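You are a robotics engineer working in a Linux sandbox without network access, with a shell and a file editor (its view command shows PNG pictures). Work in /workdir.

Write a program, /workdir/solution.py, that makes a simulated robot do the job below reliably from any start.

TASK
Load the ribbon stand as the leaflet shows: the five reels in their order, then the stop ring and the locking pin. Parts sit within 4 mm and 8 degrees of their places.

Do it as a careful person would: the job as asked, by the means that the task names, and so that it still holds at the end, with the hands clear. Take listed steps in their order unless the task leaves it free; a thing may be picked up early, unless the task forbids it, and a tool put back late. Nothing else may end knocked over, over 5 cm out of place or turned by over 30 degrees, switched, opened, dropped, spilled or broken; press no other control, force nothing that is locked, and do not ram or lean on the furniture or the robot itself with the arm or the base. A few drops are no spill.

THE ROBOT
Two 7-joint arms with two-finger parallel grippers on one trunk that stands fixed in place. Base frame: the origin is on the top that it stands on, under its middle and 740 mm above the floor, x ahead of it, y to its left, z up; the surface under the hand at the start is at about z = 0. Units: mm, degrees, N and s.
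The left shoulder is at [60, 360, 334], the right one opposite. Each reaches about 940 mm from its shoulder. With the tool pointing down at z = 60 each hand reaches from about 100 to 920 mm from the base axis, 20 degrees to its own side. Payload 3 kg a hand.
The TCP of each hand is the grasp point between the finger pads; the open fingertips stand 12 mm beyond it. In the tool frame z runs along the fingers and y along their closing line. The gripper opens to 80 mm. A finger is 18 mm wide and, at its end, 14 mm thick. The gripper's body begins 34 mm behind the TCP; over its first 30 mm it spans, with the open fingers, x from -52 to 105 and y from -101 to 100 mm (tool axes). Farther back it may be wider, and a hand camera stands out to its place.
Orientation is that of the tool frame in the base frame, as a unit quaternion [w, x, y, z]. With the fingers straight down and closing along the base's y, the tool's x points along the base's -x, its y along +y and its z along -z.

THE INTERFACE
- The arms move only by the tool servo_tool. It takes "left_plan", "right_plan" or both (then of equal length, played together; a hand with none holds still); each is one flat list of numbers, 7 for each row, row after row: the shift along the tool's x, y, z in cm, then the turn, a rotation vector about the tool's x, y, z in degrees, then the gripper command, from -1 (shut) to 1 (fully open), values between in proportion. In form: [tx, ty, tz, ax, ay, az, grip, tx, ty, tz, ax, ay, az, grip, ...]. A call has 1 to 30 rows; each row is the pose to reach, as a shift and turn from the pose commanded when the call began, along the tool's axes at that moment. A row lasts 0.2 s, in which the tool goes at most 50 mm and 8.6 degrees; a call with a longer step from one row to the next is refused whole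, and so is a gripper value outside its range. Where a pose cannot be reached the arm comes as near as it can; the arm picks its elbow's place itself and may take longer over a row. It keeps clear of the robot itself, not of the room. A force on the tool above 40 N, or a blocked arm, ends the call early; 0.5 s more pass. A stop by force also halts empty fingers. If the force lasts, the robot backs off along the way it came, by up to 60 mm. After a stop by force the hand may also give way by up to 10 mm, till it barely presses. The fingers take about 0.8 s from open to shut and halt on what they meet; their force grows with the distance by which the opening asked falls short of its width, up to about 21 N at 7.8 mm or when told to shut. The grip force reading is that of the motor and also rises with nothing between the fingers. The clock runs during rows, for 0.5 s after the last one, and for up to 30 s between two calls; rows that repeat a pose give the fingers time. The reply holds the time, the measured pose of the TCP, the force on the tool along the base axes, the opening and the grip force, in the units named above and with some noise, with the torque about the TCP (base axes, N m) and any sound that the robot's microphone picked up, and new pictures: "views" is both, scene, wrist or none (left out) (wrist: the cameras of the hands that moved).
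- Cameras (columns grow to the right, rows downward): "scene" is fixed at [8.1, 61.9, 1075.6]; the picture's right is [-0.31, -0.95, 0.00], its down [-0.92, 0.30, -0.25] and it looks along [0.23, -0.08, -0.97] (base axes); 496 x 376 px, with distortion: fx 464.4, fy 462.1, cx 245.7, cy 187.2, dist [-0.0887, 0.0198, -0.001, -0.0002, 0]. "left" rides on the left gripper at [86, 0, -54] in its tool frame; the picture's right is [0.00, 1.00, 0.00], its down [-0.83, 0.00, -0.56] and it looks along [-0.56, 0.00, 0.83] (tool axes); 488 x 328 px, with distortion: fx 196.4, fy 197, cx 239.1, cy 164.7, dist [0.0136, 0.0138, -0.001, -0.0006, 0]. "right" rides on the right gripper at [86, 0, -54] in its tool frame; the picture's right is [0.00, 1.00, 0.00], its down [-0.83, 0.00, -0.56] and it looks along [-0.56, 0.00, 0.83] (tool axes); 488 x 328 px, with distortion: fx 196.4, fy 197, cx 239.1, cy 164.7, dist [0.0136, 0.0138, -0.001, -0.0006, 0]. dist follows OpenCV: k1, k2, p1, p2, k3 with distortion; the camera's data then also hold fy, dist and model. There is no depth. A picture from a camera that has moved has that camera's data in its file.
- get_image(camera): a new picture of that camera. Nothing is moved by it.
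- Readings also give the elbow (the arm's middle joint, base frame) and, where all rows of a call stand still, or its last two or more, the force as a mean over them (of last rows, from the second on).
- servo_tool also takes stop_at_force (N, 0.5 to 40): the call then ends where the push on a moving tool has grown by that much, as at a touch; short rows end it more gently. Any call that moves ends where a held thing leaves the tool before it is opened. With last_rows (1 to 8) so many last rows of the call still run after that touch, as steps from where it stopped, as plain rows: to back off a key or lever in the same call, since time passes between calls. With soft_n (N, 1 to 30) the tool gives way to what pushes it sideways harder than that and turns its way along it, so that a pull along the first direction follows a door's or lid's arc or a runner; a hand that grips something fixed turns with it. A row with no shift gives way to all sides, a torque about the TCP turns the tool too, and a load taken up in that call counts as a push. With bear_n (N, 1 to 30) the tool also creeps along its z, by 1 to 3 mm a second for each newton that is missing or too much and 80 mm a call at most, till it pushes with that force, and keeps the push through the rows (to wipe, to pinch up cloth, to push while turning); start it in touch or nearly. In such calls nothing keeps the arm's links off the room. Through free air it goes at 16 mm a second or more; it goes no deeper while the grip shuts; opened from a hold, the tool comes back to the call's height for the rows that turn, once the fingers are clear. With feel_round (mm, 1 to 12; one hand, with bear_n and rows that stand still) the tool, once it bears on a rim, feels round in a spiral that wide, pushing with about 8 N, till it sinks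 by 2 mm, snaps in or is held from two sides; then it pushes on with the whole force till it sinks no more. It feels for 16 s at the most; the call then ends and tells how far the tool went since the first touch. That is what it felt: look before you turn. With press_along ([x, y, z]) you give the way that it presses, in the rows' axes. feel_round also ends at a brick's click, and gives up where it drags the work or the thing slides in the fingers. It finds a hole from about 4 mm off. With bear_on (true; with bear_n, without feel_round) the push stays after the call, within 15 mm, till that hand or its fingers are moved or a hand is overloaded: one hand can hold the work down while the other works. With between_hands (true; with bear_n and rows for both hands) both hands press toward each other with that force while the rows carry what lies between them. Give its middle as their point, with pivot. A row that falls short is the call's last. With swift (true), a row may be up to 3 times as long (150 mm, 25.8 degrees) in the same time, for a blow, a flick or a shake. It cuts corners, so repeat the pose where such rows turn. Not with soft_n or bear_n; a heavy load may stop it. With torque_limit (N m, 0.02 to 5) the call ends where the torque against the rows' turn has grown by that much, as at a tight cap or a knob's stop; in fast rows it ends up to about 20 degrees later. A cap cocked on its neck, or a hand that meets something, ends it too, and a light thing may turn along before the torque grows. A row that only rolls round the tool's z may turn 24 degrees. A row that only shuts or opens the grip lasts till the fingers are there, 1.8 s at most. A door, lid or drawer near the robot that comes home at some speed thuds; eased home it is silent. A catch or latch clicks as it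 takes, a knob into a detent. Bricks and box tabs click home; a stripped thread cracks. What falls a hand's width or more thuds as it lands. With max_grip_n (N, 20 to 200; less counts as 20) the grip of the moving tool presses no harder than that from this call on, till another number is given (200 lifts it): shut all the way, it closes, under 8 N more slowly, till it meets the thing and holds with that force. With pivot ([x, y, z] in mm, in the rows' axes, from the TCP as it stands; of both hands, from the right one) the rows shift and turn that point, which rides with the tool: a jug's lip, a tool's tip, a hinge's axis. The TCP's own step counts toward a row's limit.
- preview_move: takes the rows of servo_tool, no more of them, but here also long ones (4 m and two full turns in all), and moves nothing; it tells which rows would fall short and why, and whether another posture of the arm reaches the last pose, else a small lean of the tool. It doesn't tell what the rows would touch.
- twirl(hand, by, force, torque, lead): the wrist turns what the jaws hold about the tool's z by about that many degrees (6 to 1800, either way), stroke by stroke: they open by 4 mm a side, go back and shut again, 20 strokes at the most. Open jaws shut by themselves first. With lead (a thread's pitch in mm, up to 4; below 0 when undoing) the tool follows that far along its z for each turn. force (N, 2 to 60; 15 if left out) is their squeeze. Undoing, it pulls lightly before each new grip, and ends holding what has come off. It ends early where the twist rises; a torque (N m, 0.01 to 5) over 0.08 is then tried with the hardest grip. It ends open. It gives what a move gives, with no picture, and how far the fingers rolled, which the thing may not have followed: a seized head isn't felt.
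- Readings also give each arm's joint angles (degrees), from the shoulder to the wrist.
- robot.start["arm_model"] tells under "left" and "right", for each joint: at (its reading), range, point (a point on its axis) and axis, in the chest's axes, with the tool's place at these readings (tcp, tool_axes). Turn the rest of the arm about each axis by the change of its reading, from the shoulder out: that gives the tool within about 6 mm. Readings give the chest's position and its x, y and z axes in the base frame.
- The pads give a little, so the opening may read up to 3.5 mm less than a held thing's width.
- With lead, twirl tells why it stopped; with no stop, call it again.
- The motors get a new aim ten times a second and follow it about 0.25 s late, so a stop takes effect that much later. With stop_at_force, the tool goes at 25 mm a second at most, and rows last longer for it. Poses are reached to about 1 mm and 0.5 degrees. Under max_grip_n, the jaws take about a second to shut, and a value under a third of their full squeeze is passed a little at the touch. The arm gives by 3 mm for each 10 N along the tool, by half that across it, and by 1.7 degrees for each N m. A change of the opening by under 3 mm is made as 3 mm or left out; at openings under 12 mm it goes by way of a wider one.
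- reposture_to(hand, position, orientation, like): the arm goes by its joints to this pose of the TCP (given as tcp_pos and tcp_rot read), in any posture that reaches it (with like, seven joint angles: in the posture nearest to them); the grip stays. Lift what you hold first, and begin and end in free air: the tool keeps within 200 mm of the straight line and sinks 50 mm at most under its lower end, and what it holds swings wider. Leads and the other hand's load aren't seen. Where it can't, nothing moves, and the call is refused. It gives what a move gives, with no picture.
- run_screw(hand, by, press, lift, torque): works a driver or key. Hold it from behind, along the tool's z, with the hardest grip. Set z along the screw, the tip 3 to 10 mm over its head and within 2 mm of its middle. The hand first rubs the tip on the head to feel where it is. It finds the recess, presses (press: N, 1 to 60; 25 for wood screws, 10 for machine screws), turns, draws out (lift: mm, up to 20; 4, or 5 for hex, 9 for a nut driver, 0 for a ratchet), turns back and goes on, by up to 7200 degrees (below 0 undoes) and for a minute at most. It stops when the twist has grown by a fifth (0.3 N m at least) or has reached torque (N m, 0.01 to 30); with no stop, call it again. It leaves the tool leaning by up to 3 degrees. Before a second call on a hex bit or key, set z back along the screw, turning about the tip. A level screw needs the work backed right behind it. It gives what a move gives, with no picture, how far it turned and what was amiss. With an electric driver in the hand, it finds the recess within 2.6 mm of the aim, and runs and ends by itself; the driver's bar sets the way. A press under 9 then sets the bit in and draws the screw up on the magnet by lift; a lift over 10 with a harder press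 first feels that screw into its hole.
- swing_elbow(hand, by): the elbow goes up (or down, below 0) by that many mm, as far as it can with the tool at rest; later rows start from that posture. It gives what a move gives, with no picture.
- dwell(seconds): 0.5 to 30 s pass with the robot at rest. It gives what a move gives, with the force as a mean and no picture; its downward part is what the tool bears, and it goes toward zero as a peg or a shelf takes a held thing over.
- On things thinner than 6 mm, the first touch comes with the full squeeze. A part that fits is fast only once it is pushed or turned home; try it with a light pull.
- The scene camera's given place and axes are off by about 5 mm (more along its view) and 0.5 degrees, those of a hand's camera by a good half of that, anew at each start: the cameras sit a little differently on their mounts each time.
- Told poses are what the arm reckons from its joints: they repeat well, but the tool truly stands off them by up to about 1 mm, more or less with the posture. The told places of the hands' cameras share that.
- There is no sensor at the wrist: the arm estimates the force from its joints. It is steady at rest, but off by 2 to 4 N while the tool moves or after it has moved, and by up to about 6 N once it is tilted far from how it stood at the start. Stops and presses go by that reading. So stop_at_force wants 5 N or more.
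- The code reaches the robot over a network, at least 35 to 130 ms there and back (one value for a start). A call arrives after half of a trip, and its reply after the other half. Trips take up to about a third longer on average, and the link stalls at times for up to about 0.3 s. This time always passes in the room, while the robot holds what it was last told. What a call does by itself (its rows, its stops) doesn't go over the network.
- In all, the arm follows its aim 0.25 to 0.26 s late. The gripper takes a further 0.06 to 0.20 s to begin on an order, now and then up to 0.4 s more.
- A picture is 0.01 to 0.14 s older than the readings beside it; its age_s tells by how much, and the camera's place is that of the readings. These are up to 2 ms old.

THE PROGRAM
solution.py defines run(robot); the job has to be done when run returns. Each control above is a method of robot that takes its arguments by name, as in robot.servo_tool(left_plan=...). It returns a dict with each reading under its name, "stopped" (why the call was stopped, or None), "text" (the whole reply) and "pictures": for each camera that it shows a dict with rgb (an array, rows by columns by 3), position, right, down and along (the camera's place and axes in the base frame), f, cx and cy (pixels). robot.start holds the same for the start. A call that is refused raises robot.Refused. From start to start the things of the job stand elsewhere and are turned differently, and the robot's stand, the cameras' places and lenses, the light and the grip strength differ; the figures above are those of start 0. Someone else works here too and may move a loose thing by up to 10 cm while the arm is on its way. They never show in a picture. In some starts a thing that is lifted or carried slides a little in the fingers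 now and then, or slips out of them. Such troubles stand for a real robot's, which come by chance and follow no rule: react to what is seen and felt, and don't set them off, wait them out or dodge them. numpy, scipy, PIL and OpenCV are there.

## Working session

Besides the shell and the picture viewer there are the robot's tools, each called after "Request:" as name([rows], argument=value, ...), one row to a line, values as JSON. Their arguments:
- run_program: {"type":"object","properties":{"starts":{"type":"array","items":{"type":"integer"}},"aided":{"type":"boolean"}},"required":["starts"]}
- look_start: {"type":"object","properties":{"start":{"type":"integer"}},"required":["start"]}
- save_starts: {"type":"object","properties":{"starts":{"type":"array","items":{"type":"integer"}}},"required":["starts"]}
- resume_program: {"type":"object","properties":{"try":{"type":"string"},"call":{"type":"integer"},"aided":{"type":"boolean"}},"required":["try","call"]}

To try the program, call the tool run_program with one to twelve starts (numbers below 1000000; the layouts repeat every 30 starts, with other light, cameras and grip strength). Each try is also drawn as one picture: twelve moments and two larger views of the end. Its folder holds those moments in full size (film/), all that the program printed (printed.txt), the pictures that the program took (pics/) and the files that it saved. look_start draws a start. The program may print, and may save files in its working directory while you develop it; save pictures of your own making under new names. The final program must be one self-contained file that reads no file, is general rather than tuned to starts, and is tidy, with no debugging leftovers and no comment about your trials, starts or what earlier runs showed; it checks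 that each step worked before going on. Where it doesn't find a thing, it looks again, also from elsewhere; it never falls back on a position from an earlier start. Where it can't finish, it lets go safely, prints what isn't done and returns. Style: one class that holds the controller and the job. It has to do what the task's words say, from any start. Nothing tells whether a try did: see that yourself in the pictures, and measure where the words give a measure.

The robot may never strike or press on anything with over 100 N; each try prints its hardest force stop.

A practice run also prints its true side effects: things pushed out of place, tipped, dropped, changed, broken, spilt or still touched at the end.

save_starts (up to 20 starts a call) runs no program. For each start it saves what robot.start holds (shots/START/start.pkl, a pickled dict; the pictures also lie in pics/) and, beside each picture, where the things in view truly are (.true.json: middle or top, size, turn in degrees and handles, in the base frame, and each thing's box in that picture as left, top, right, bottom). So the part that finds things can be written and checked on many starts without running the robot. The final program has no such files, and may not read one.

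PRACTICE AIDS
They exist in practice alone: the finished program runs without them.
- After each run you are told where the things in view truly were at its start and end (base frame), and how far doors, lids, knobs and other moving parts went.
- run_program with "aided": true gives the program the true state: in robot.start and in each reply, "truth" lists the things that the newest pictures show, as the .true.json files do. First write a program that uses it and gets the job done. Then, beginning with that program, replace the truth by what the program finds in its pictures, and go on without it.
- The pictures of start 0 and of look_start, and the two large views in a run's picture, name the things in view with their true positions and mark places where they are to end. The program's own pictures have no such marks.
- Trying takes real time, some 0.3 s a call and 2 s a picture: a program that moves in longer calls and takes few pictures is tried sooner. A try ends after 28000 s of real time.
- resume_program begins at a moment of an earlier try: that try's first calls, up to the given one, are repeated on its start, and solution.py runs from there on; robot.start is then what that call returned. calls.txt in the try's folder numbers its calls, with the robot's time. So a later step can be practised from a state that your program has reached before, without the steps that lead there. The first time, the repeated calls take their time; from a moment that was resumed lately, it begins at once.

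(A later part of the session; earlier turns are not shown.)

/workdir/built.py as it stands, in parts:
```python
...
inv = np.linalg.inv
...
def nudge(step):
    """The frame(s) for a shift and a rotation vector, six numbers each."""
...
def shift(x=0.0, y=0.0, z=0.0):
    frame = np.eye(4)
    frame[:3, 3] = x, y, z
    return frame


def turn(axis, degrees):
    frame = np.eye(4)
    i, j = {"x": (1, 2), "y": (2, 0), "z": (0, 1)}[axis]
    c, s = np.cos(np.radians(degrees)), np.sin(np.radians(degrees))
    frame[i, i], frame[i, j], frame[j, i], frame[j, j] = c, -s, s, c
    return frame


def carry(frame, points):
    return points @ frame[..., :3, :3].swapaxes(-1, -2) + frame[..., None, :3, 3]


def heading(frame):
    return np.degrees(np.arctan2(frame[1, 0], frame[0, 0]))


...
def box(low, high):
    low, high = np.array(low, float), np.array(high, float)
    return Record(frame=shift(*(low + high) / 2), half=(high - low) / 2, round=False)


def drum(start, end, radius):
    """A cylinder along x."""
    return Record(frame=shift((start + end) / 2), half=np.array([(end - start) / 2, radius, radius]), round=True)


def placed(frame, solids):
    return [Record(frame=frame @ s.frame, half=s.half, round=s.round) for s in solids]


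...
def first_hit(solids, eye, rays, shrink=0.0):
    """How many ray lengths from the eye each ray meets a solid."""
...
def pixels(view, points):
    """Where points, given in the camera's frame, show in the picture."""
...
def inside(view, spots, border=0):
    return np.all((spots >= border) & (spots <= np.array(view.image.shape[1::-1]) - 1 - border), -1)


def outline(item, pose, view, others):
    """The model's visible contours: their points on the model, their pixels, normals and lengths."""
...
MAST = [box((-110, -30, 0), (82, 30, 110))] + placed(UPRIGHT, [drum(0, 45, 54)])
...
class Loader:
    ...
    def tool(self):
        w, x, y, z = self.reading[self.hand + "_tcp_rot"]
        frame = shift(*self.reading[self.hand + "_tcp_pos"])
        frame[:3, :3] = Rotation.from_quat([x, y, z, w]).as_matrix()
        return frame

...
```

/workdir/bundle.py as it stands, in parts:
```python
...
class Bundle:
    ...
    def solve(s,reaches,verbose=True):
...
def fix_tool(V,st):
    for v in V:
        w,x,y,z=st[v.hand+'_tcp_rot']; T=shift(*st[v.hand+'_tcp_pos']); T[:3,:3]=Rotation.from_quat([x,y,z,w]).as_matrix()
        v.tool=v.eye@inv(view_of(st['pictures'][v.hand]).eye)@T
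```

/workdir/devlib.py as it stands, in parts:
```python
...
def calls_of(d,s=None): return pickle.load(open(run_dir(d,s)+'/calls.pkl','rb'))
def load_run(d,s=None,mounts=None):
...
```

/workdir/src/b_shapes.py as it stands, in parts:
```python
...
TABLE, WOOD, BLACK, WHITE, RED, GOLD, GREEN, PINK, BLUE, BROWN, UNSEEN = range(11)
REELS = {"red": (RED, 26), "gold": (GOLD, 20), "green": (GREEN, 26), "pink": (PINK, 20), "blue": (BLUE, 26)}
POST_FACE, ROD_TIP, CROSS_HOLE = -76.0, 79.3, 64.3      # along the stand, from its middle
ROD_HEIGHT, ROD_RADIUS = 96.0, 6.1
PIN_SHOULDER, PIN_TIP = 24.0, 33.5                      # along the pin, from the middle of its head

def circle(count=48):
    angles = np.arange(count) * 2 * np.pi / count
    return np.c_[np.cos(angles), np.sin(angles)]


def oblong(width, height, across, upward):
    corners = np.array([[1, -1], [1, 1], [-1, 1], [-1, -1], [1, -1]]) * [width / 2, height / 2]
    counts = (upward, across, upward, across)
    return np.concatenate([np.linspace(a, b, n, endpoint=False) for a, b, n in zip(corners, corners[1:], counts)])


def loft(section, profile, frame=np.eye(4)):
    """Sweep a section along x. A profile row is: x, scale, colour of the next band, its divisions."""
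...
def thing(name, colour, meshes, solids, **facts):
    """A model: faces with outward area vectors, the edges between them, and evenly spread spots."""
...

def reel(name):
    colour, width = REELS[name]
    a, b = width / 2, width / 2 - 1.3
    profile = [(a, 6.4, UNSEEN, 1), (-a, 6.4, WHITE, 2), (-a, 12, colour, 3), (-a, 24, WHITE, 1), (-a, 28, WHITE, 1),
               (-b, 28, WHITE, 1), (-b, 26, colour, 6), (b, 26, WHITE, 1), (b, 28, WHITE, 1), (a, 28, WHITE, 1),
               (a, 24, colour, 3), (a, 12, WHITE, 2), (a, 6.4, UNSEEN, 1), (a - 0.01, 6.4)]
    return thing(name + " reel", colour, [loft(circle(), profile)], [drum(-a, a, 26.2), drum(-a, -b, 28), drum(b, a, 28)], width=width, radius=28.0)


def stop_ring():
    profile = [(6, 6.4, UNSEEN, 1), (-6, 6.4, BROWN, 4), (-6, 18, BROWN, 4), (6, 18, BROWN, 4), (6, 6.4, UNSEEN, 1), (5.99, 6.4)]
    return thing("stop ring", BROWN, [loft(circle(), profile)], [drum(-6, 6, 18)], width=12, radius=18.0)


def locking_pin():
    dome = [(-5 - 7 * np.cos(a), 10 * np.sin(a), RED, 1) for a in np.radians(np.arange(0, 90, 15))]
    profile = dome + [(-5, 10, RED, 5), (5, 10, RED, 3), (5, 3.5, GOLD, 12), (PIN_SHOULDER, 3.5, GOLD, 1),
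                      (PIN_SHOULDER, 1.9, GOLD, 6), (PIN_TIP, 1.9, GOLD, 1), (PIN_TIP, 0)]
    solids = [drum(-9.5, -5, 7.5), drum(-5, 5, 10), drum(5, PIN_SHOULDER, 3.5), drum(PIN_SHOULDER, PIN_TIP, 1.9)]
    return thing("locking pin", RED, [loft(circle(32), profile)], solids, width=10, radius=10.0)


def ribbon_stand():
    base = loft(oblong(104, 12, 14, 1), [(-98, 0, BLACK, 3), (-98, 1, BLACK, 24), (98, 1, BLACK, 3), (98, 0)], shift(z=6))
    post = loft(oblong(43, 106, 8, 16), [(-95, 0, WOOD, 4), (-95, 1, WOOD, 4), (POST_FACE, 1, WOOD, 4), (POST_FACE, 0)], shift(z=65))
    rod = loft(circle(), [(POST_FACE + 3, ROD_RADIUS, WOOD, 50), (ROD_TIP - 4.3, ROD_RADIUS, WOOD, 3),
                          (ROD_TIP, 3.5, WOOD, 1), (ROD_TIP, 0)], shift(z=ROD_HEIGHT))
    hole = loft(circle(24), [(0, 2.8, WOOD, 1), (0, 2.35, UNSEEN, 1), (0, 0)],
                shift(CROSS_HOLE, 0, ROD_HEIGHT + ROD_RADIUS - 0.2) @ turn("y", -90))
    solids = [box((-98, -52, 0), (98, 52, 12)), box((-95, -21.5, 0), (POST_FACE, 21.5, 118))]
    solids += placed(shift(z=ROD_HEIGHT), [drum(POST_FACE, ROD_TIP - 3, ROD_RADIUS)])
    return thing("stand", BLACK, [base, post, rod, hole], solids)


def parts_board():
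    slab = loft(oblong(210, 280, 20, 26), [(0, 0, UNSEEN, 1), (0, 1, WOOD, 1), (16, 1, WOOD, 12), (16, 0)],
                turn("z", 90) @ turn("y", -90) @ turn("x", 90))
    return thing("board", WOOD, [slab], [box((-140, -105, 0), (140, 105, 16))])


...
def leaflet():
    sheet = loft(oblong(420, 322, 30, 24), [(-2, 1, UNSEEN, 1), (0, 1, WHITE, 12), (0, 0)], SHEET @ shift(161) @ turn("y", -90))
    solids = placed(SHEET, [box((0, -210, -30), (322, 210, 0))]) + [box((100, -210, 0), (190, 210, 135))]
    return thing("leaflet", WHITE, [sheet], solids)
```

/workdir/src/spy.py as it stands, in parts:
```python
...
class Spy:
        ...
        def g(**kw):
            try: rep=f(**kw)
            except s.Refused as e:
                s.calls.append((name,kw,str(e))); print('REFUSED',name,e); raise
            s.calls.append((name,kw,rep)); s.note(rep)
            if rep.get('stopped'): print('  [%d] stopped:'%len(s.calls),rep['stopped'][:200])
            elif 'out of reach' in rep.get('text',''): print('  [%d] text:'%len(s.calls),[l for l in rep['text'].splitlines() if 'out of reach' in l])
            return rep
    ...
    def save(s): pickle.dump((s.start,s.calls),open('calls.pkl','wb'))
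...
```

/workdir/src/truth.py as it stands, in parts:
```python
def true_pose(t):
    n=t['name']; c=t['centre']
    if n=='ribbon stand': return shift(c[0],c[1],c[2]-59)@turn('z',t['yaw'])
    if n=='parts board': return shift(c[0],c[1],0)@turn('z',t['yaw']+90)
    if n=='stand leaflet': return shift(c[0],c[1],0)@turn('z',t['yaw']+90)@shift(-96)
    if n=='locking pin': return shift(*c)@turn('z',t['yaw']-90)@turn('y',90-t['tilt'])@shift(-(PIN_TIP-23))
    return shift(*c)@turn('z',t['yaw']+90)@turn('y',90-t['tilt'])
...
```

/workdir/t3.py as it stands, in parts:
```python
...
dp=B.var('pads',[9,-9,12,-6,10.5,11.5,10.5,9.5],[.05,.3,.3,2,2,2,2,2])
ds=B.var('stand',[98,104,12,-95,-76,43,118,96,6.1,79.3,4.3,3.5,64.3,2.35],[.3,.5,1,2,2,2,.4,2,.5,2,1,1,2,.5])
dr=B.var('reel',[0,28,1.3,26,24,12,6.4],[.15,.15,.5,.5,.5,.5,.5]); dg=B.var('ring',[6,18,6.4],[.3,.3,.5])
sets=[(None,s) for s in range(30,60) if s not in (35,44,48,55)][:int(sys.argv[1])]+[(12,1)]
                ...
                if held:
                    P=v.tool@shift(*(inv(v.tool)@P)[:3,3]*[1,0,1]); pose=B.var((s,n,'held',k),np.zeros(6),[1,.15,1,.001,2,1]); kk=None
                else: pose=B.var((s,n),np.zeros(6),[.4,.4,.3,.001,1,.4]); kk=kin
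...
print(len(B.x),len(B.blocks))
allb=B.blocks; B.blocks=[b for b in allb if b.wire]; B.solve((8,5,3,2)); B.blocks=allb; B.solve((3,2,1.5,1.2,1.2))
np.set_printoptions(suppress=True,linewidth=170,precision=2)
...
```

View /workdir/v/a.png

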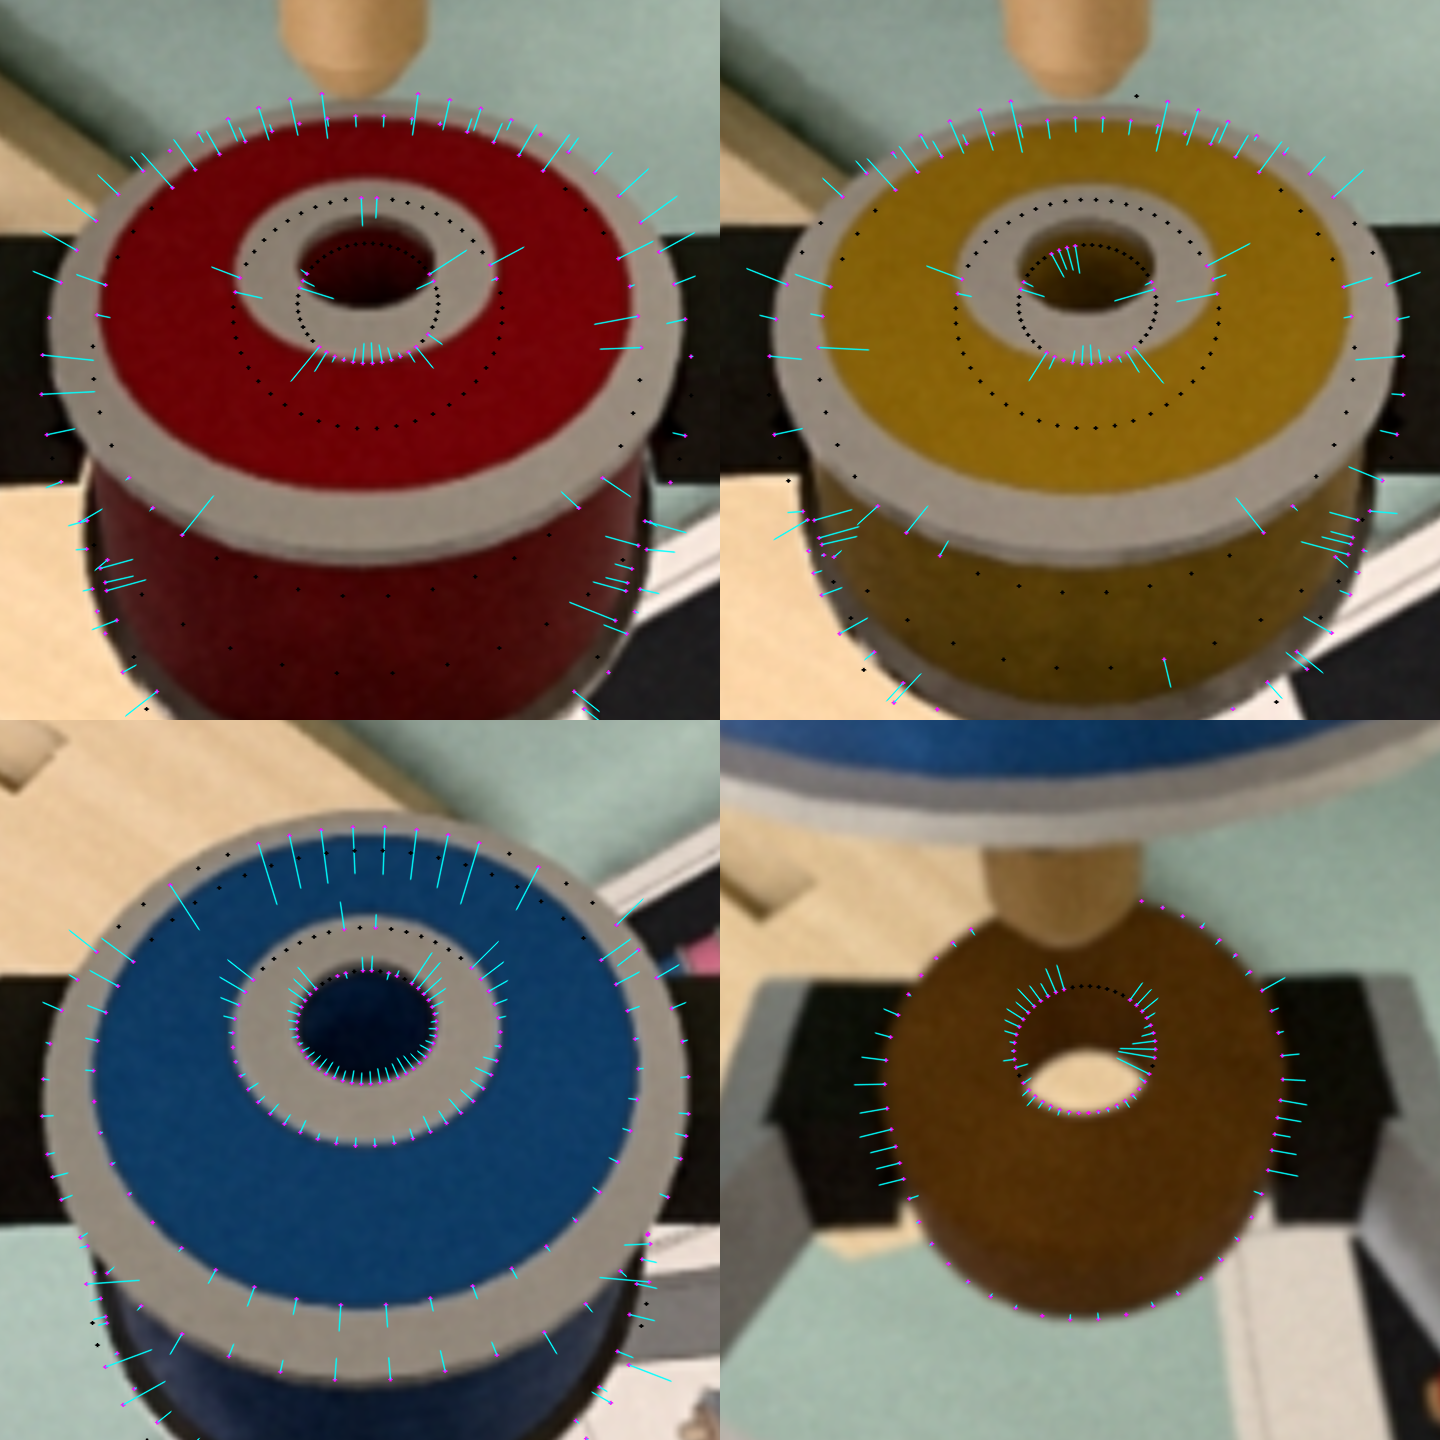

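```bash
cd /workdir; export OMP_NUM_THREADS=1 OPENBLAS_NUM_THREADS=1; python3 - <<'E'
s=open('t3.py').read()
s=s.replace("P=v.tool@shift(*(inv(v.tool)@P)[:3,3]*[1,0,1]); pose","P=shift(*(v.tool@shift(*(inv(v.tool)@P)[:3,3]*[1,0,1]))[:3,3])@turn('z',heading(v.tool)); pose")
s=s.replace("[1,.15,1,.001,2,1]","[1,.3,1,.001,2,1]").replace("B.solve((3,2,1.5,1.2,1.2))","B.solve((5,3,2,1.5,1.2,1.2,1.2))")
s=s.replace("[98,104,12,-95,-76,43,118,96,6.1,79.3,4.3,3.5,64.3,2.35],[.3,.5,1,2,2,2,.4,2","[97.6,102.5,12,-94.5,-76.7,42,116.2,95.3,6.1,79.3,4.3,3.5,64.3,2.35],[1,1,1,2,2,2,2,2").replace("[0,28,1.3,26,24,12,6.4],[.15","[-.4,28,1,26.5,24,12,6.4],[.5").replace("[6,18,6.4],[.3,.3,.5]","[5.6,18,6.4],[.5,.3,.5]")
open('t3.py','w').write(s)
E
python3 t3.py 26 | head -52 | tail -42
```

```text
1.2 42255 med 0.161 share 0.91
1.2 42309 med 0.153 share 0.91
pads [ 8.94 -7.95  9.75 -5.53  9.51  9.64  8.31  8.26] 
     [0.05 0.21 0.11 0.15 0.06 0.06 0.12 0.12]
stand [ 97.42 102.41  12.09 -94.18 -76.54  41.83 116.09  95.29   6.12  79.11   4.43   3.52  64.19   2.22] 
     [0.09 0.11 0.2  0.08 0.07 0.06 0.13 0.13 0.01 0.09 0.21 0.09 0.07 0.03]
reel [-0.06 27.83  1.54 27.91 23.81 11.96  6.32] 
     [0.02 0.02 0.02 0.02 0.02 0.01 0.02]
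ring [ 5.56 17.8   6.39] 
     [0.04 0.04 0.05]
[-0.13  0.41  0.91  0.07  0.02  0.   -0.14] [1.25 1.74 2.71 0.21 0.23 0.23 0.47]
[[-0.2   0.77  0.85 -0.04  0.05  0.02 -0.03]
 [ 0.27  0.84  1.84  0.49  0.43  0.31 -0.57]
 [-3.03  0.76  2.14 -0.07 -0.09 -0.02  0.04]
 [-2.95 -1.92  2.66 -0.24  0.18 -0.07  0.33]
 [ 0.47 -2.26  1.42  0.14  0.02  0.07 -0.  ]
 [-0.45  0.07 -5.13  0.22  0.02  0.19  0.28]
 [-1.38  0.91  3.27  0.03 -0.06 -0.02  0.05]
 [ 0.64  0.65 -2.58  0.13 -0.07 -0.2   0.36]
 [-0.94 -1.1  -0.41  0.01 -0.    0.27 -0.06]
 [ 1.    2.42  1.07  0.51 -0.5   0.03 -0.94]
 [-0.65  0.4   1.78  0.05 -0.1  -0.07  0.04]
 [-1.25 -1.04  4.16  0.05  0.25  0.16  0.1 ]]
[ 0.83 -1.5  -0.55 -0.07 -0.02 -0.07 -0.07] [ 1.46 -1.09 -0.17  0.08  0.43  0.23  0.13]
kin [ 0.16  0.02 -0.02  0.    0.01  0.  ] [0.38 0.46 0.39 0.03 0.04 0.02]
(1, 'red ribbon reel', 'held', 13) [ 1.18  0.01  0.38 -0.    0.2   0.37]
(1, 'red ribbon reel', 'held', 14) [ 1.39  0.04 -0.12 -0.    0.18  0.32]
(1, 'gold ribbon reel', 'held', 19) [ 1.72  0.01  0.91 -0.    0.3   0.36]
(1, 'gold ribbon reel', 'held', 20) [ 1.51  0.04  0.15 -0.    0.01  0.19]
(1, 'green ribbon reel', 'held', 25) [ 1.21 -0.    0.09 -0.   -0.35  0.59]
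(1, 'green ribbon reel', 'held', 26) [ 0.88 -0.    0.16 -0.   -0.2   0.58]
(1, 'pink ribbon reel', 'held', 31) [ 0.47 -0.07 -0.07 -0.    1.93  0.24]
(1, 'pink ribbon reel', 'held', 32) [ 1.77  0.03  0.76 -0.   -0.24 -0.1 ]
(1, 'blue ribbon reel', 'held', 37) [ 1.71  0.01 -0.41 -0.   -0.03  0.38]
(1, 'blue ribbon reel', 'held', 38) [ 1.36  0.01  0.35 -0.   -0.11  0.36]
(1, 'stop ring', 'held', 43) [ 0.6   0.18 -0.26 -0.   -2.03 -0.21]
(1, 'stop ring', 'held', 44) [ 0.19  0.02  0.44 -0.   -0.09 -0.01]
[ 0.02 -0.04 -0.09  0.   -0.02 -0.01] [-0.08 -0.06 -0.08 -0.   -0.11  0.03]
[('red ribbon reel', 90)] [ 0.21 -0.   -0.98]
[('red ribbon reel', 90)] [ 0.2  -0.   -0.98]
[('gold ribbon reel', 90)] [ 0.22 -0.01 -0.98]
[('gold ribbon reel', 90)] [ 0.22  0.   -0.98]
```

View /workdir/v/a.png

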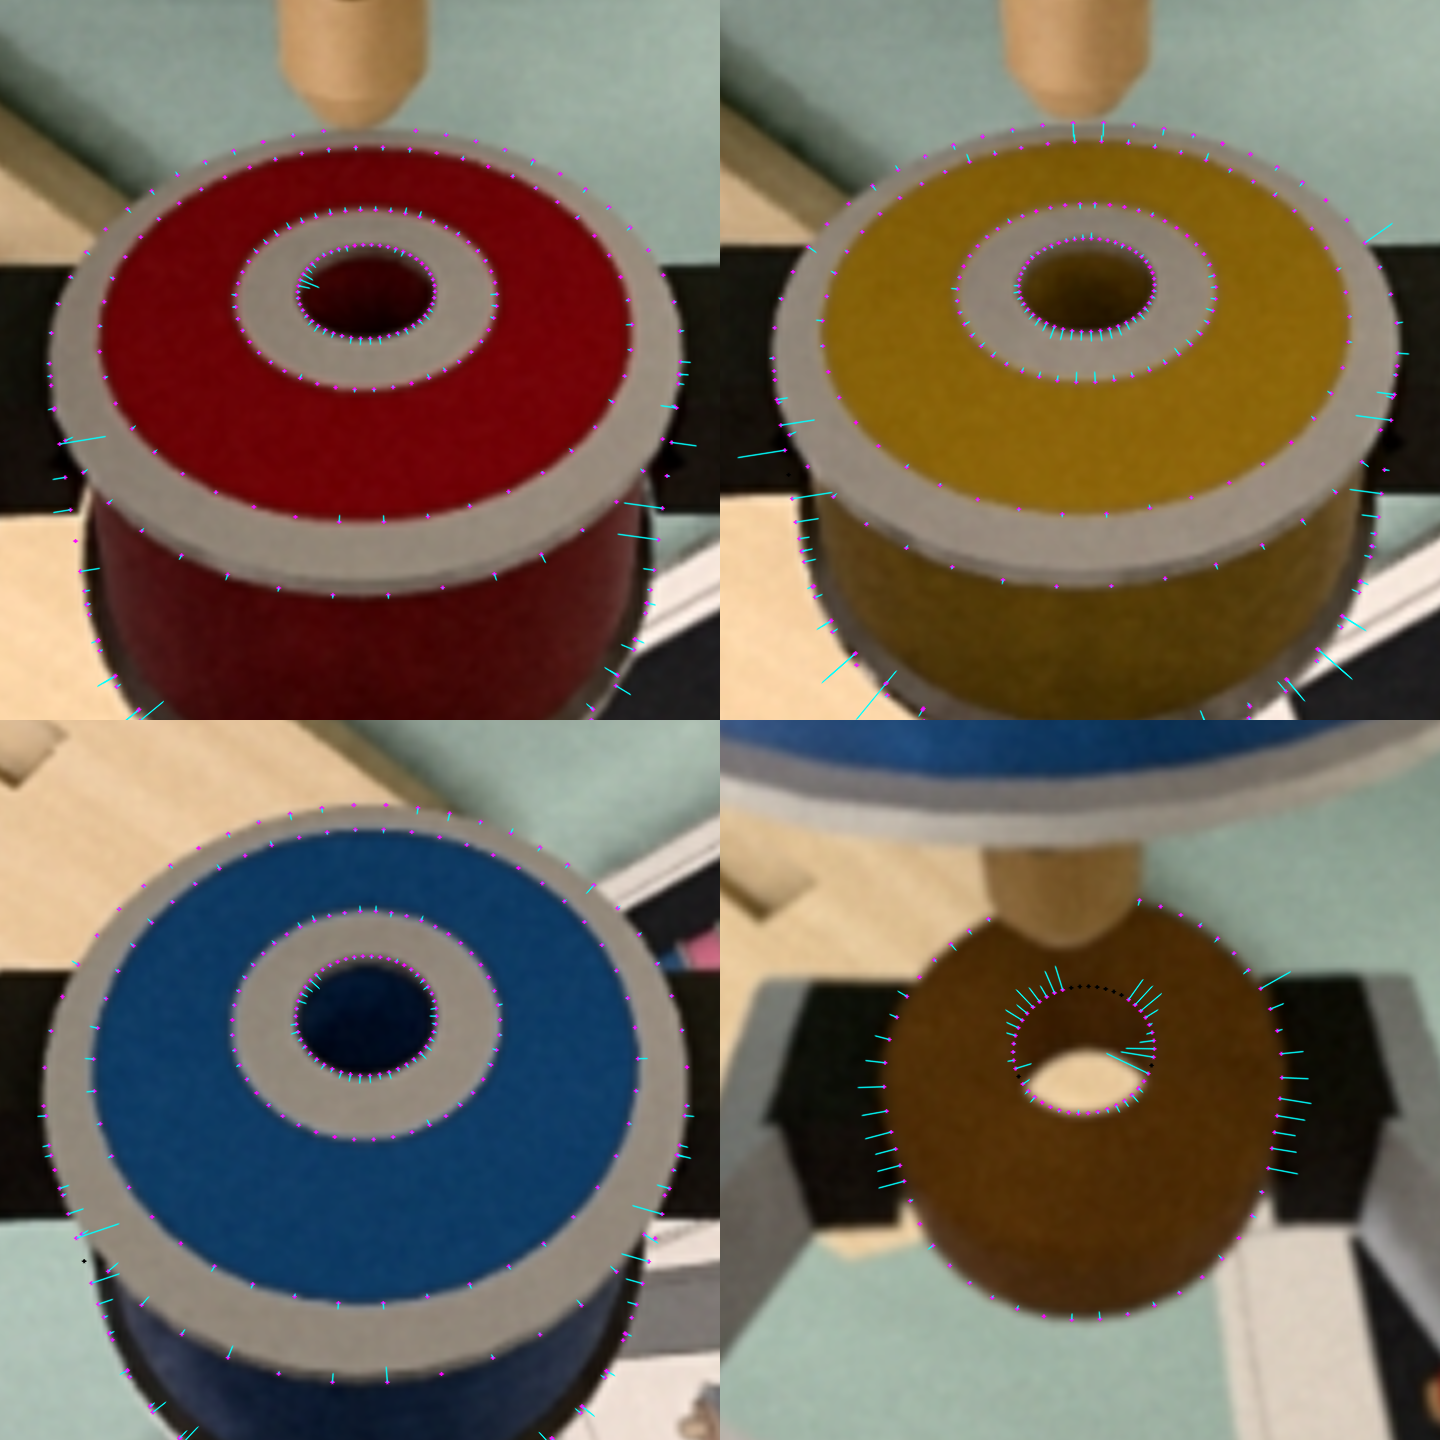

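```bash
cd /workdir; export OMP_NUM_THREADS=1 OPENBLAS_NUM_THREADS=1; python3 - <<'E'
s=open('src/b_shapes.py').read()
a=s.index('def reel(name)'); b=s.index('def parts_board')
s=s[:a]+'''def reel(name):
    colour, width = REELS[name]
    a, b, rim, label = width / 2, width / 2 - 1.5, 27.9, 23.85
    profile = [(a, BORE, UNSEEN, 1), (-a, BORE, WHITE, 2), (-a, 12, colour, 3), (-a, label, WHITE, 1), (-a, rim, WHITE, 1),
               (-b, rim, WHITE, 1), (-b, 26.3, colour, 6), (b, 26.3, WHITE, 1), (b, rim, WHITE, 1), (a, rim, WHITE, 1),
               (a, label, colour, 3), (a, 12, WHITE, 2), (a, BORE, UNSEEN, 1), (a - 0.01, BORE)]
    solids = [drum(-a, a, 26.4), drum(-a, -b, 28), drum(b, a, 28)]
    return thing(name + " reel", colour, [loft(circle(), profile)], solids, width=width, radius=28.0)


def stop_ring():
    profile = [(5.9, BORE, UNSEEN, 1), (-5.9, BORE, BROWN, 4), (-5.9, 17.2, BROWN, 1), (-5.1, 18, BROWN, 4),
               (5.1, 18, BROWN, 1), (5.9, 17.2, BROWN, 4), (5.9, BORE, UNSEEN, 1), (5.89, BORE)]
    return thing("stop ring", BROWN, [loft(circle(), profile)], [drum(-6, 6, 18)], width=12, radius=18.0)


def locking_pin():
    profile = [(-9, 0, RED, 2), (-9, 5.5, RED, 3), (-4.5, 10, RED, 5), (4.5, 10, RED, 3), (9, 5, RED, 1), (9, 3.5, GOLD, 12),
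               (PIN_SHOULDER, 3.5, GOLD, 1), (PIN_SHOULDER, 2, GOLD, 6), (PIN_TIP - 2, 2, GOLD, 2), (PIN_TIP, 0.8, GOLD, 1), (PIN_TIP, 0)]
    solids = [drum(-9, 9, 6), drum(-5, 5, 10), drum(5, PIN_SHOULDER, 3.5), drum(PIN_SHOULDER, PIN_TIP - 1, 2)]
    return thing("locking pin", RED, [loft(circle(32), profile)], solids, width=10, radius=10.0)


def ribbon_stand():
    base = loft(oblong(102.5, 12, 14, 1), [(-97.5, 0, BLACK, 3), (-97.5, 1, BLACK, 24), (97.5, 1, BLACK, 3), (97.5, 0)], shift(z=6))
    post = loft(oblong(42, 104, 8, 16), [(-94.2, 0, WOOD, 4), (-94.2, 1, WOOD, 4), (-76.5, 1, WOOD, 4), (-76.5, 0)], shift(z=64))
    rod = loft(circle(), [(POST_FACE + 3, ROD_RADIUS, WOOD, 50), (ROD_TIP - 4.4, ROD_RADIUS, WOOD, 3),
                          (ROD_TIP, 3.5, WOOD, 1), (ROD_TIP, 0)], shift(z=ROD_HEIGHT))
    hole = loft(circle(24), [(0, 2.6, WOOD, 1), (0, 2.2, UNSEEN, 1), (0, 0)],
                shift(CROSS_HOLE, 0, ROD_HEIGHT + ROD_RADIUS - 0.2) @ turn("y", -90))
    solids = [box((-97.5, -51.5, 0), (97.5, 51.5, 12)), box((-94.2, -21, 0), (-76.5, 21, 116))]
    solids += placed(shift(z=ROD_HEIGHT), [drum(POST_FACE, ROD_TIP - 3, ROD_RADIUS)])
    return thing("stand", BLACK, [base, post, rod, hole], solids)


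'''+s[b:]
s=s.replace("-76.0, 79.3, 64.3 ","-76.0, 79.1, 64.2 ").replace("ROD_HEIGHT, ROD_RADIUS = 96.0, 6.1","ROD_HEIGHT, ROD_RADIUS, BORE = 95.3, 6.1, 6.35").replace("= 24.0, 33.5 ","= 25.0, 37.0 ")
open('src/b_shapes.py','w').write(s)
E
cat > t4.py <<'E'
from bundle import *
from scipy.spatial import cKDTree
BM=pickle.load(open('bundle.pkl','rb'))
MOD={'ribbon stand':ribbon_stand(),'stop ring':stop_ring(),'locking pin':locking_pin(),'stand leaflet':leaflet(),'parts board':parts_board(),**{n+' ribbon reel':reel(n) for n in REELS}}
rng=np.random.default_rng(0); rows=[]
base=MAST+[box((-120,250,0),(140,470,700)),box((-120,-470,0),(140,-250,700))]
for d,s in [(None,s) for s in range(30,60)]+[(12,1)]:
    V=load_run(d,s); fix_tool(V,calls_of(d,s)[0])
    for k,v in enumerate(V):
        if (s,v.hand) in BM: v.eye=v.eye@nudge(BM[(s,v.hand)][:6])
        T=[t for t in v.truth.values() if t['name']!='parts board']+v.boards
        sol=[placed(true_pose(t),MOD[t['name']].solids if 'pin' not in t['name'] else [drum(-15,40,14)]) for t in T]; eye=v.eye[:3,3]
        def add(c,pts,oth,edge=None):
            q=carry(inv(v.eye),pts); uv=pixels(v,q); ok=inside(v,uv,3)&(q[:,2]>20)&(first_hit(oth+v.fingers,eye,pts-eye,-2.)>.97 if c!=TABLE else first_hit(oth+v.fingers,eye,pts-eye,-8.)>1)
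            if edge is not None and len(edge): ok&=cKDTree(edge).query(uv)[0]>1.6
            uv=np.round(uv[ok]).astype(int)[rng.permutation(ok.sum())[:60]]
            for p in v.image[uv[:,1],uv[:,0]]: rows.append((s,k,v.hand=='left',c,*p))
        for i,t in enumerate(T):
            if 'pin' in t['name'] or (d==12 and t['centre'][2]>62 and 'leaf' not in t['name']): continue
            it=MOD[t['name']]; P=true_pose(t); oth=[x for j,y in enumerate(sol) if j!=i and not('board' in T[j]['name']) for x in y]
            if 'board' in t['name']: oth=[x for j,y in enumerate(sol) if j!=i for x in y]
            edge=outline(it,P,v,[])[1]; C=carry(P,it.centres[it.spots]); A=it.areas[it.spots]@P[:3,:3].T
            fr=((A*(eye-C)).sum(1)>0)&(first_hit(placed(P,it.solids),eye,C-eye,.6)>.995)
            for c in set(it.colours[it.spots]):
                m=fr&(it.colours[it.spots]==c)
                if m.any(): add({'ribbon stand':11 if c==WOOD else c,'stand leaflet':12}.get(t['name'],c),C[m],oth,edge)
        G=np.c_[rng.uniform(150,520,300),rng.uniform(-500,480,300),np.zeros(300)]
        add(TABLE,G,[x for y in sol for x in y]+base)
        F=np.array([(9,sg*(v.width/2+y),z) for sg in (1,-1) for y,z in ((12,0),(12,4),(13,-3),(17,-15),(21,-22))]); uv=np.round(pixels(v,carry(inv(v.eye)@v.tool,F))).astype(int)
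        for p in v.image[uv[:,1].clip(0,327),uv[:,0]]: rows.append((s,k,v.hand=='left',13,*p))
R=np.array(rows,np.float32); np.save('colours.npy',R); print(np.bincount(R[:,3].astype(int)))
E
python3 t4.py; cat > t5.py <<'E'
import numpy as np,cv2
R=np.load('colours.npy'); c=R[:,3].astype(int); L=np.log(R[:,4:]+12)
key=R[:,0]*100+R[:,1]; ref=np.zeros_like(L); key2=R[:,0]*2+R[:,2]; ref2=ref.copy()
for k in np.unique(key): m=key==k; ref[m]=np.median(L[m&(c==0)],0) if (m&(c==0)).sum()>5 else np.nan
for k in np.unique(key2): m=key2==k; ref2[m]=np.median(L[m&(c==0)],0)
print('table ref',np.nanmean(ref,0),np.nanstd(ref[:,0]-ref[:,1]),np.nanstd(ref[:,2]-ref[:,1]),np.nanstd(ref[:,1]),'within',np.nanstd((ref-ref2)@[[1,0,0],[-1,-1,1],[0,1,0]],0))
cols={0:(140,180,140),1:(130,190,230),2:(0,0,0),3:(200,200,200),4:(0,0,255),5:(0,200,230),6:(0,130,0),7:(200,120,255),8:(255,80,0),9:(0,60,120),11:(0,140,255),12:(255,255,0),13:(255,0,255)}
ims=[]
for X in (L,L-ref+np.nanmean(ref,0)):
  for ax in (0,1):
    im=np.full((700,700,3),255,np.uint8); o=np.random.default_rng(0).permutation(len(X))[:60000]
    for i in o:
        if not np.isfinite(X[i,0]): continue
        a=X[i,0]-X[i,1]; b=X[i,2]-X[i,1] if ax==0 else (X[i].mean()-4.8)
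        x,y=int(320+a*150),int(250-b*200)
        if 0<=x<700 and 0<=y<700: im[y,x]=cols[c[i]]
    ims.append(im)
cv2.imwrite('v/a.png',np.vstack([np.hstack(ims[:2]),np.hstack(ims[2:])]))
E
python3 t5.py
```

```text
[13215 17050 13542  1128  4207  6563  5228     0  4224  9060     0  5895
  8414  2720]
table ref [5.0568995 5.1729627 5.0748796] 0.03517678 0.042001843 0.10903154 within [0.01127806 0.0160918  0.07629158]
```

View /workdir/v/a.png

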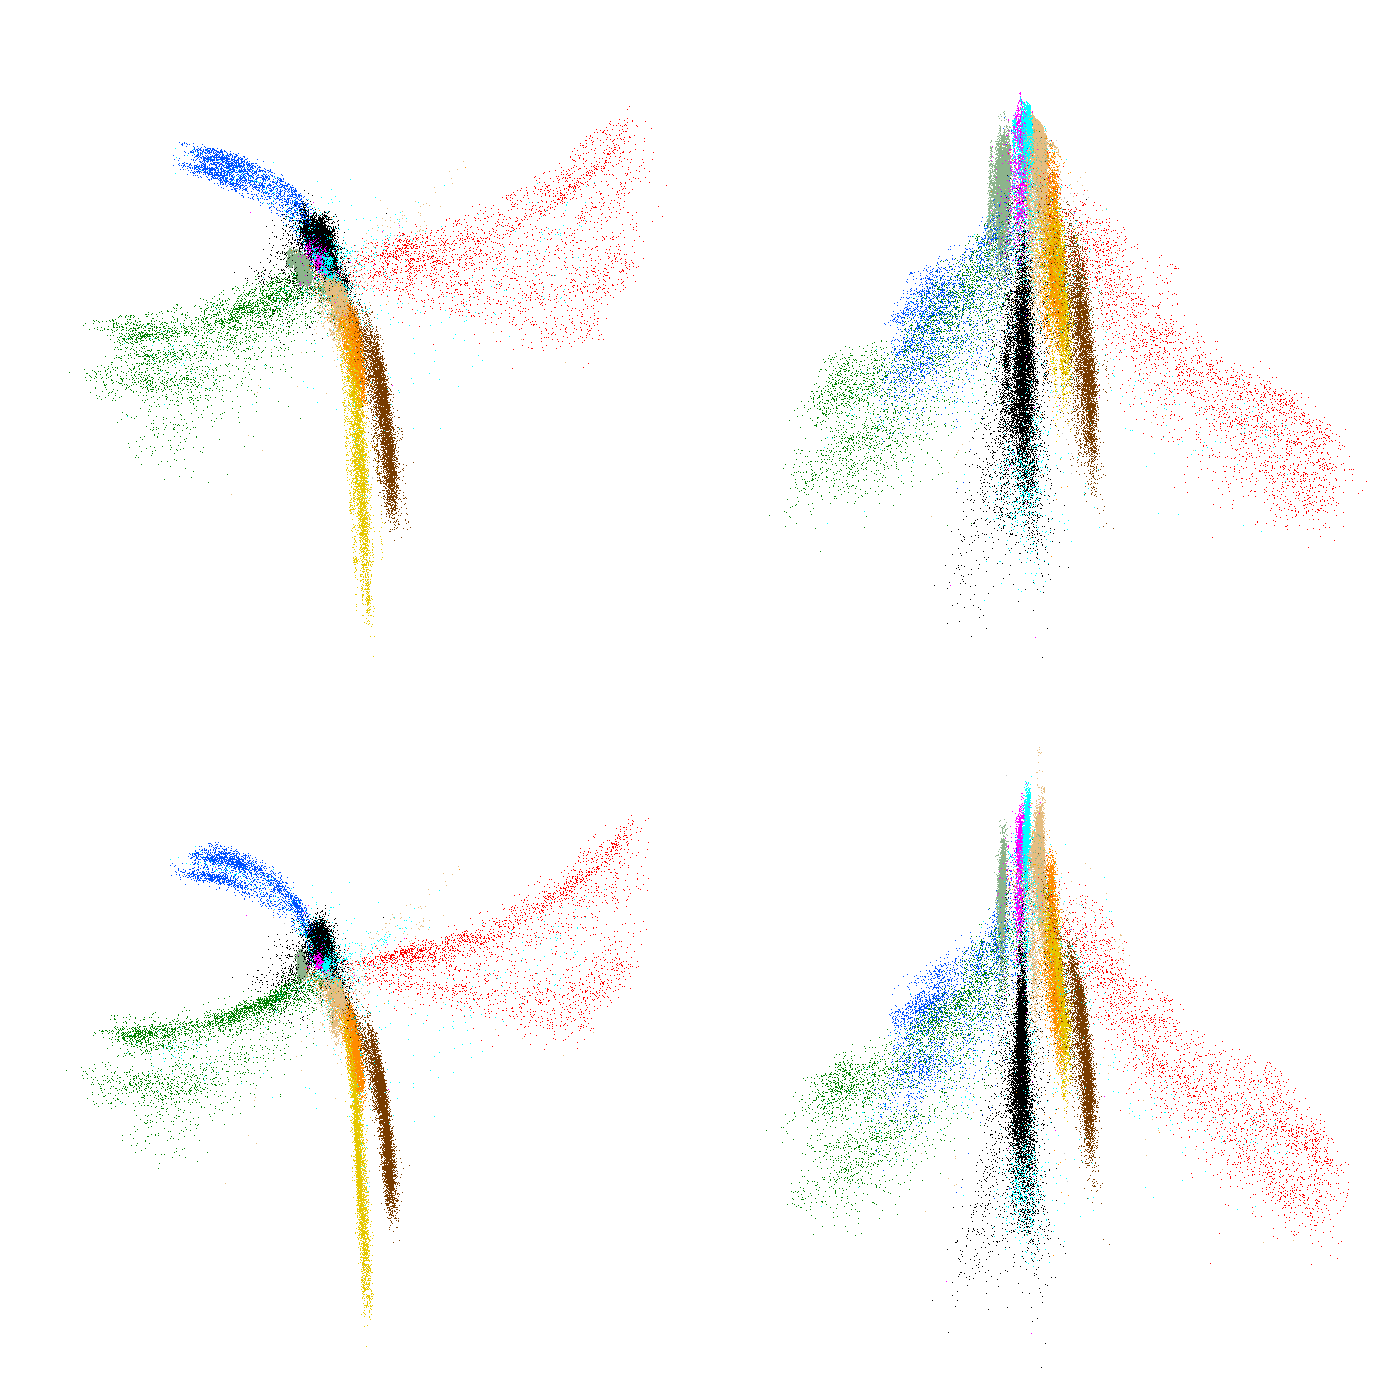

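```bash
cd /workdir; export OMP_NUM_THREADS=1 OPENBLAS_NUM_THREADS=1; sed -i "s/'pin' not in t\['name'\]/'locking' not in t['name']/; s/if 'pin' in t\['name'\]/if 'locking' in t['name']/" t4.py; python3 t4.py; cat > t5.py <<'E'
import numpy as np,cv2
R=np.load('colours.npy'); c=R[:,3].astype(int); X=R[:,4:].copy()
key2=R[:,0]*2+R[:,2]; G=[]
for k in np.unique(key2):
    m=key2==k; g=np.median(X[m&(c==13)&(R[:,1]<4)],0); G.append(g); X[m]*=g.mean()/g
print(np.percentile(G,[0,10,50,90,100],axis=0).round())
H=cv2.cvtColor(X[None].astype(np.float32),cv2.COLOR_RGB2HSV)[0]
H[:,1]=H[:,1]*H[:,2]/(H[:,2]+10)
for i,n in enumerate('table board black white red gold green pink blue brown - standwood leaflet finger'.split()):
    m=c==i
    if not m.any(): continue
    h=H[m,0]; mu=np.degrees(np.angle(np.exp(1j*np.radians(h)).mean())); h=(h-mu+180)%360-180+mu
    q=[1,5,25,50,75,95,99]; print('%-10s'%n,np.percentile(h,q).round().astype(int),np.percentile(H[m,1],q).round(2),np.percentile(H[m,2],q).round().astype(int))
E
python3 t5.py
```

```text
[13198 17032 13543  1697  4207  6563  5228  5423  4224  9060     0  5897
  8401  2720]
[[117. 127. 135.]
 [163. 168. 168.]
 [196. 194. 196.]
 [224. 223. 223.]
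 [251. 245. 237.]]
table      [ 34  37 131 139 145 154 167] [0.09 0.1  0.11 0.12 0.13 0.31 0.34] [102 119 147 167 186 219 243]
board      [30 33 36 36 37 45 56] [0.18 0.24 0.28 0.3  0.32 0.36 0.42] [ 93 127 186 211 228 246 253]
black      [-255 -206 -138 -110    9   39   65] [0.01 0.02 0.04 0.07 0.11 0.23 0.36] [ 18  26  43  56  72  99 134]
white      [-14  -4  32  37  40  56 202] [0.03 0.08 0.17 0.23 0.33 0.59 0.79] [ 65  97 132 151 178 212 226]
red        [-7 -6 -3  0  4 11 24] [0.18 0.35 0.57 0.75 0.85 0.89 0.9 ] [ 85 100 120 134 150 179 201]
gold       [35 37 39 41 42 43 43] [0.26 0.39 0.59 0.71 0.79 0.86 0.89] [101 117 143 159 176 201 218]
green      [ 51  91 128 139 145 151 153] [0.13 0.18 0.34 0.52 0.67 0.75 0.79] [ 51  59  75  91 106 134 165]
pink       [-25 -22 -19 -15  -9   9  34] [0.15 0.25 0.37 0.42 0.45 0.5  0.54] [103 123 144 166 187 216 233]
blue       [-198 -153 -150 -148 -145 -140 -108] [0.04 0.13 0.41 0.6  0.67 0.72 0.75] [ 68  81 104 128 147 169 192]
brown      [27 28 30 31 32 34 35] [0.35 0.47 0.64 0.71 0.78 0.83 0.85] [ 67  79 100 117 138 170 193]
standwood  [31 33 34 36 37 39 69] [0.12 0.37 0.44 0.49 0.55 0.61 0.64] [ 84 102 121 140 171 217 237]
leaflet    [-134   -3   32   37   41  146  212] [0.02 0.04 0.08 0.09 0.12 0.57 0.78] [ 20  28 140 198 217 240 248]
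finger     [-78 -28  50  84 153 231 262] [0.   0.   0.01 0.03 0.05 0.12 0.26] [ 77 121 148 174 203 228 243]
```

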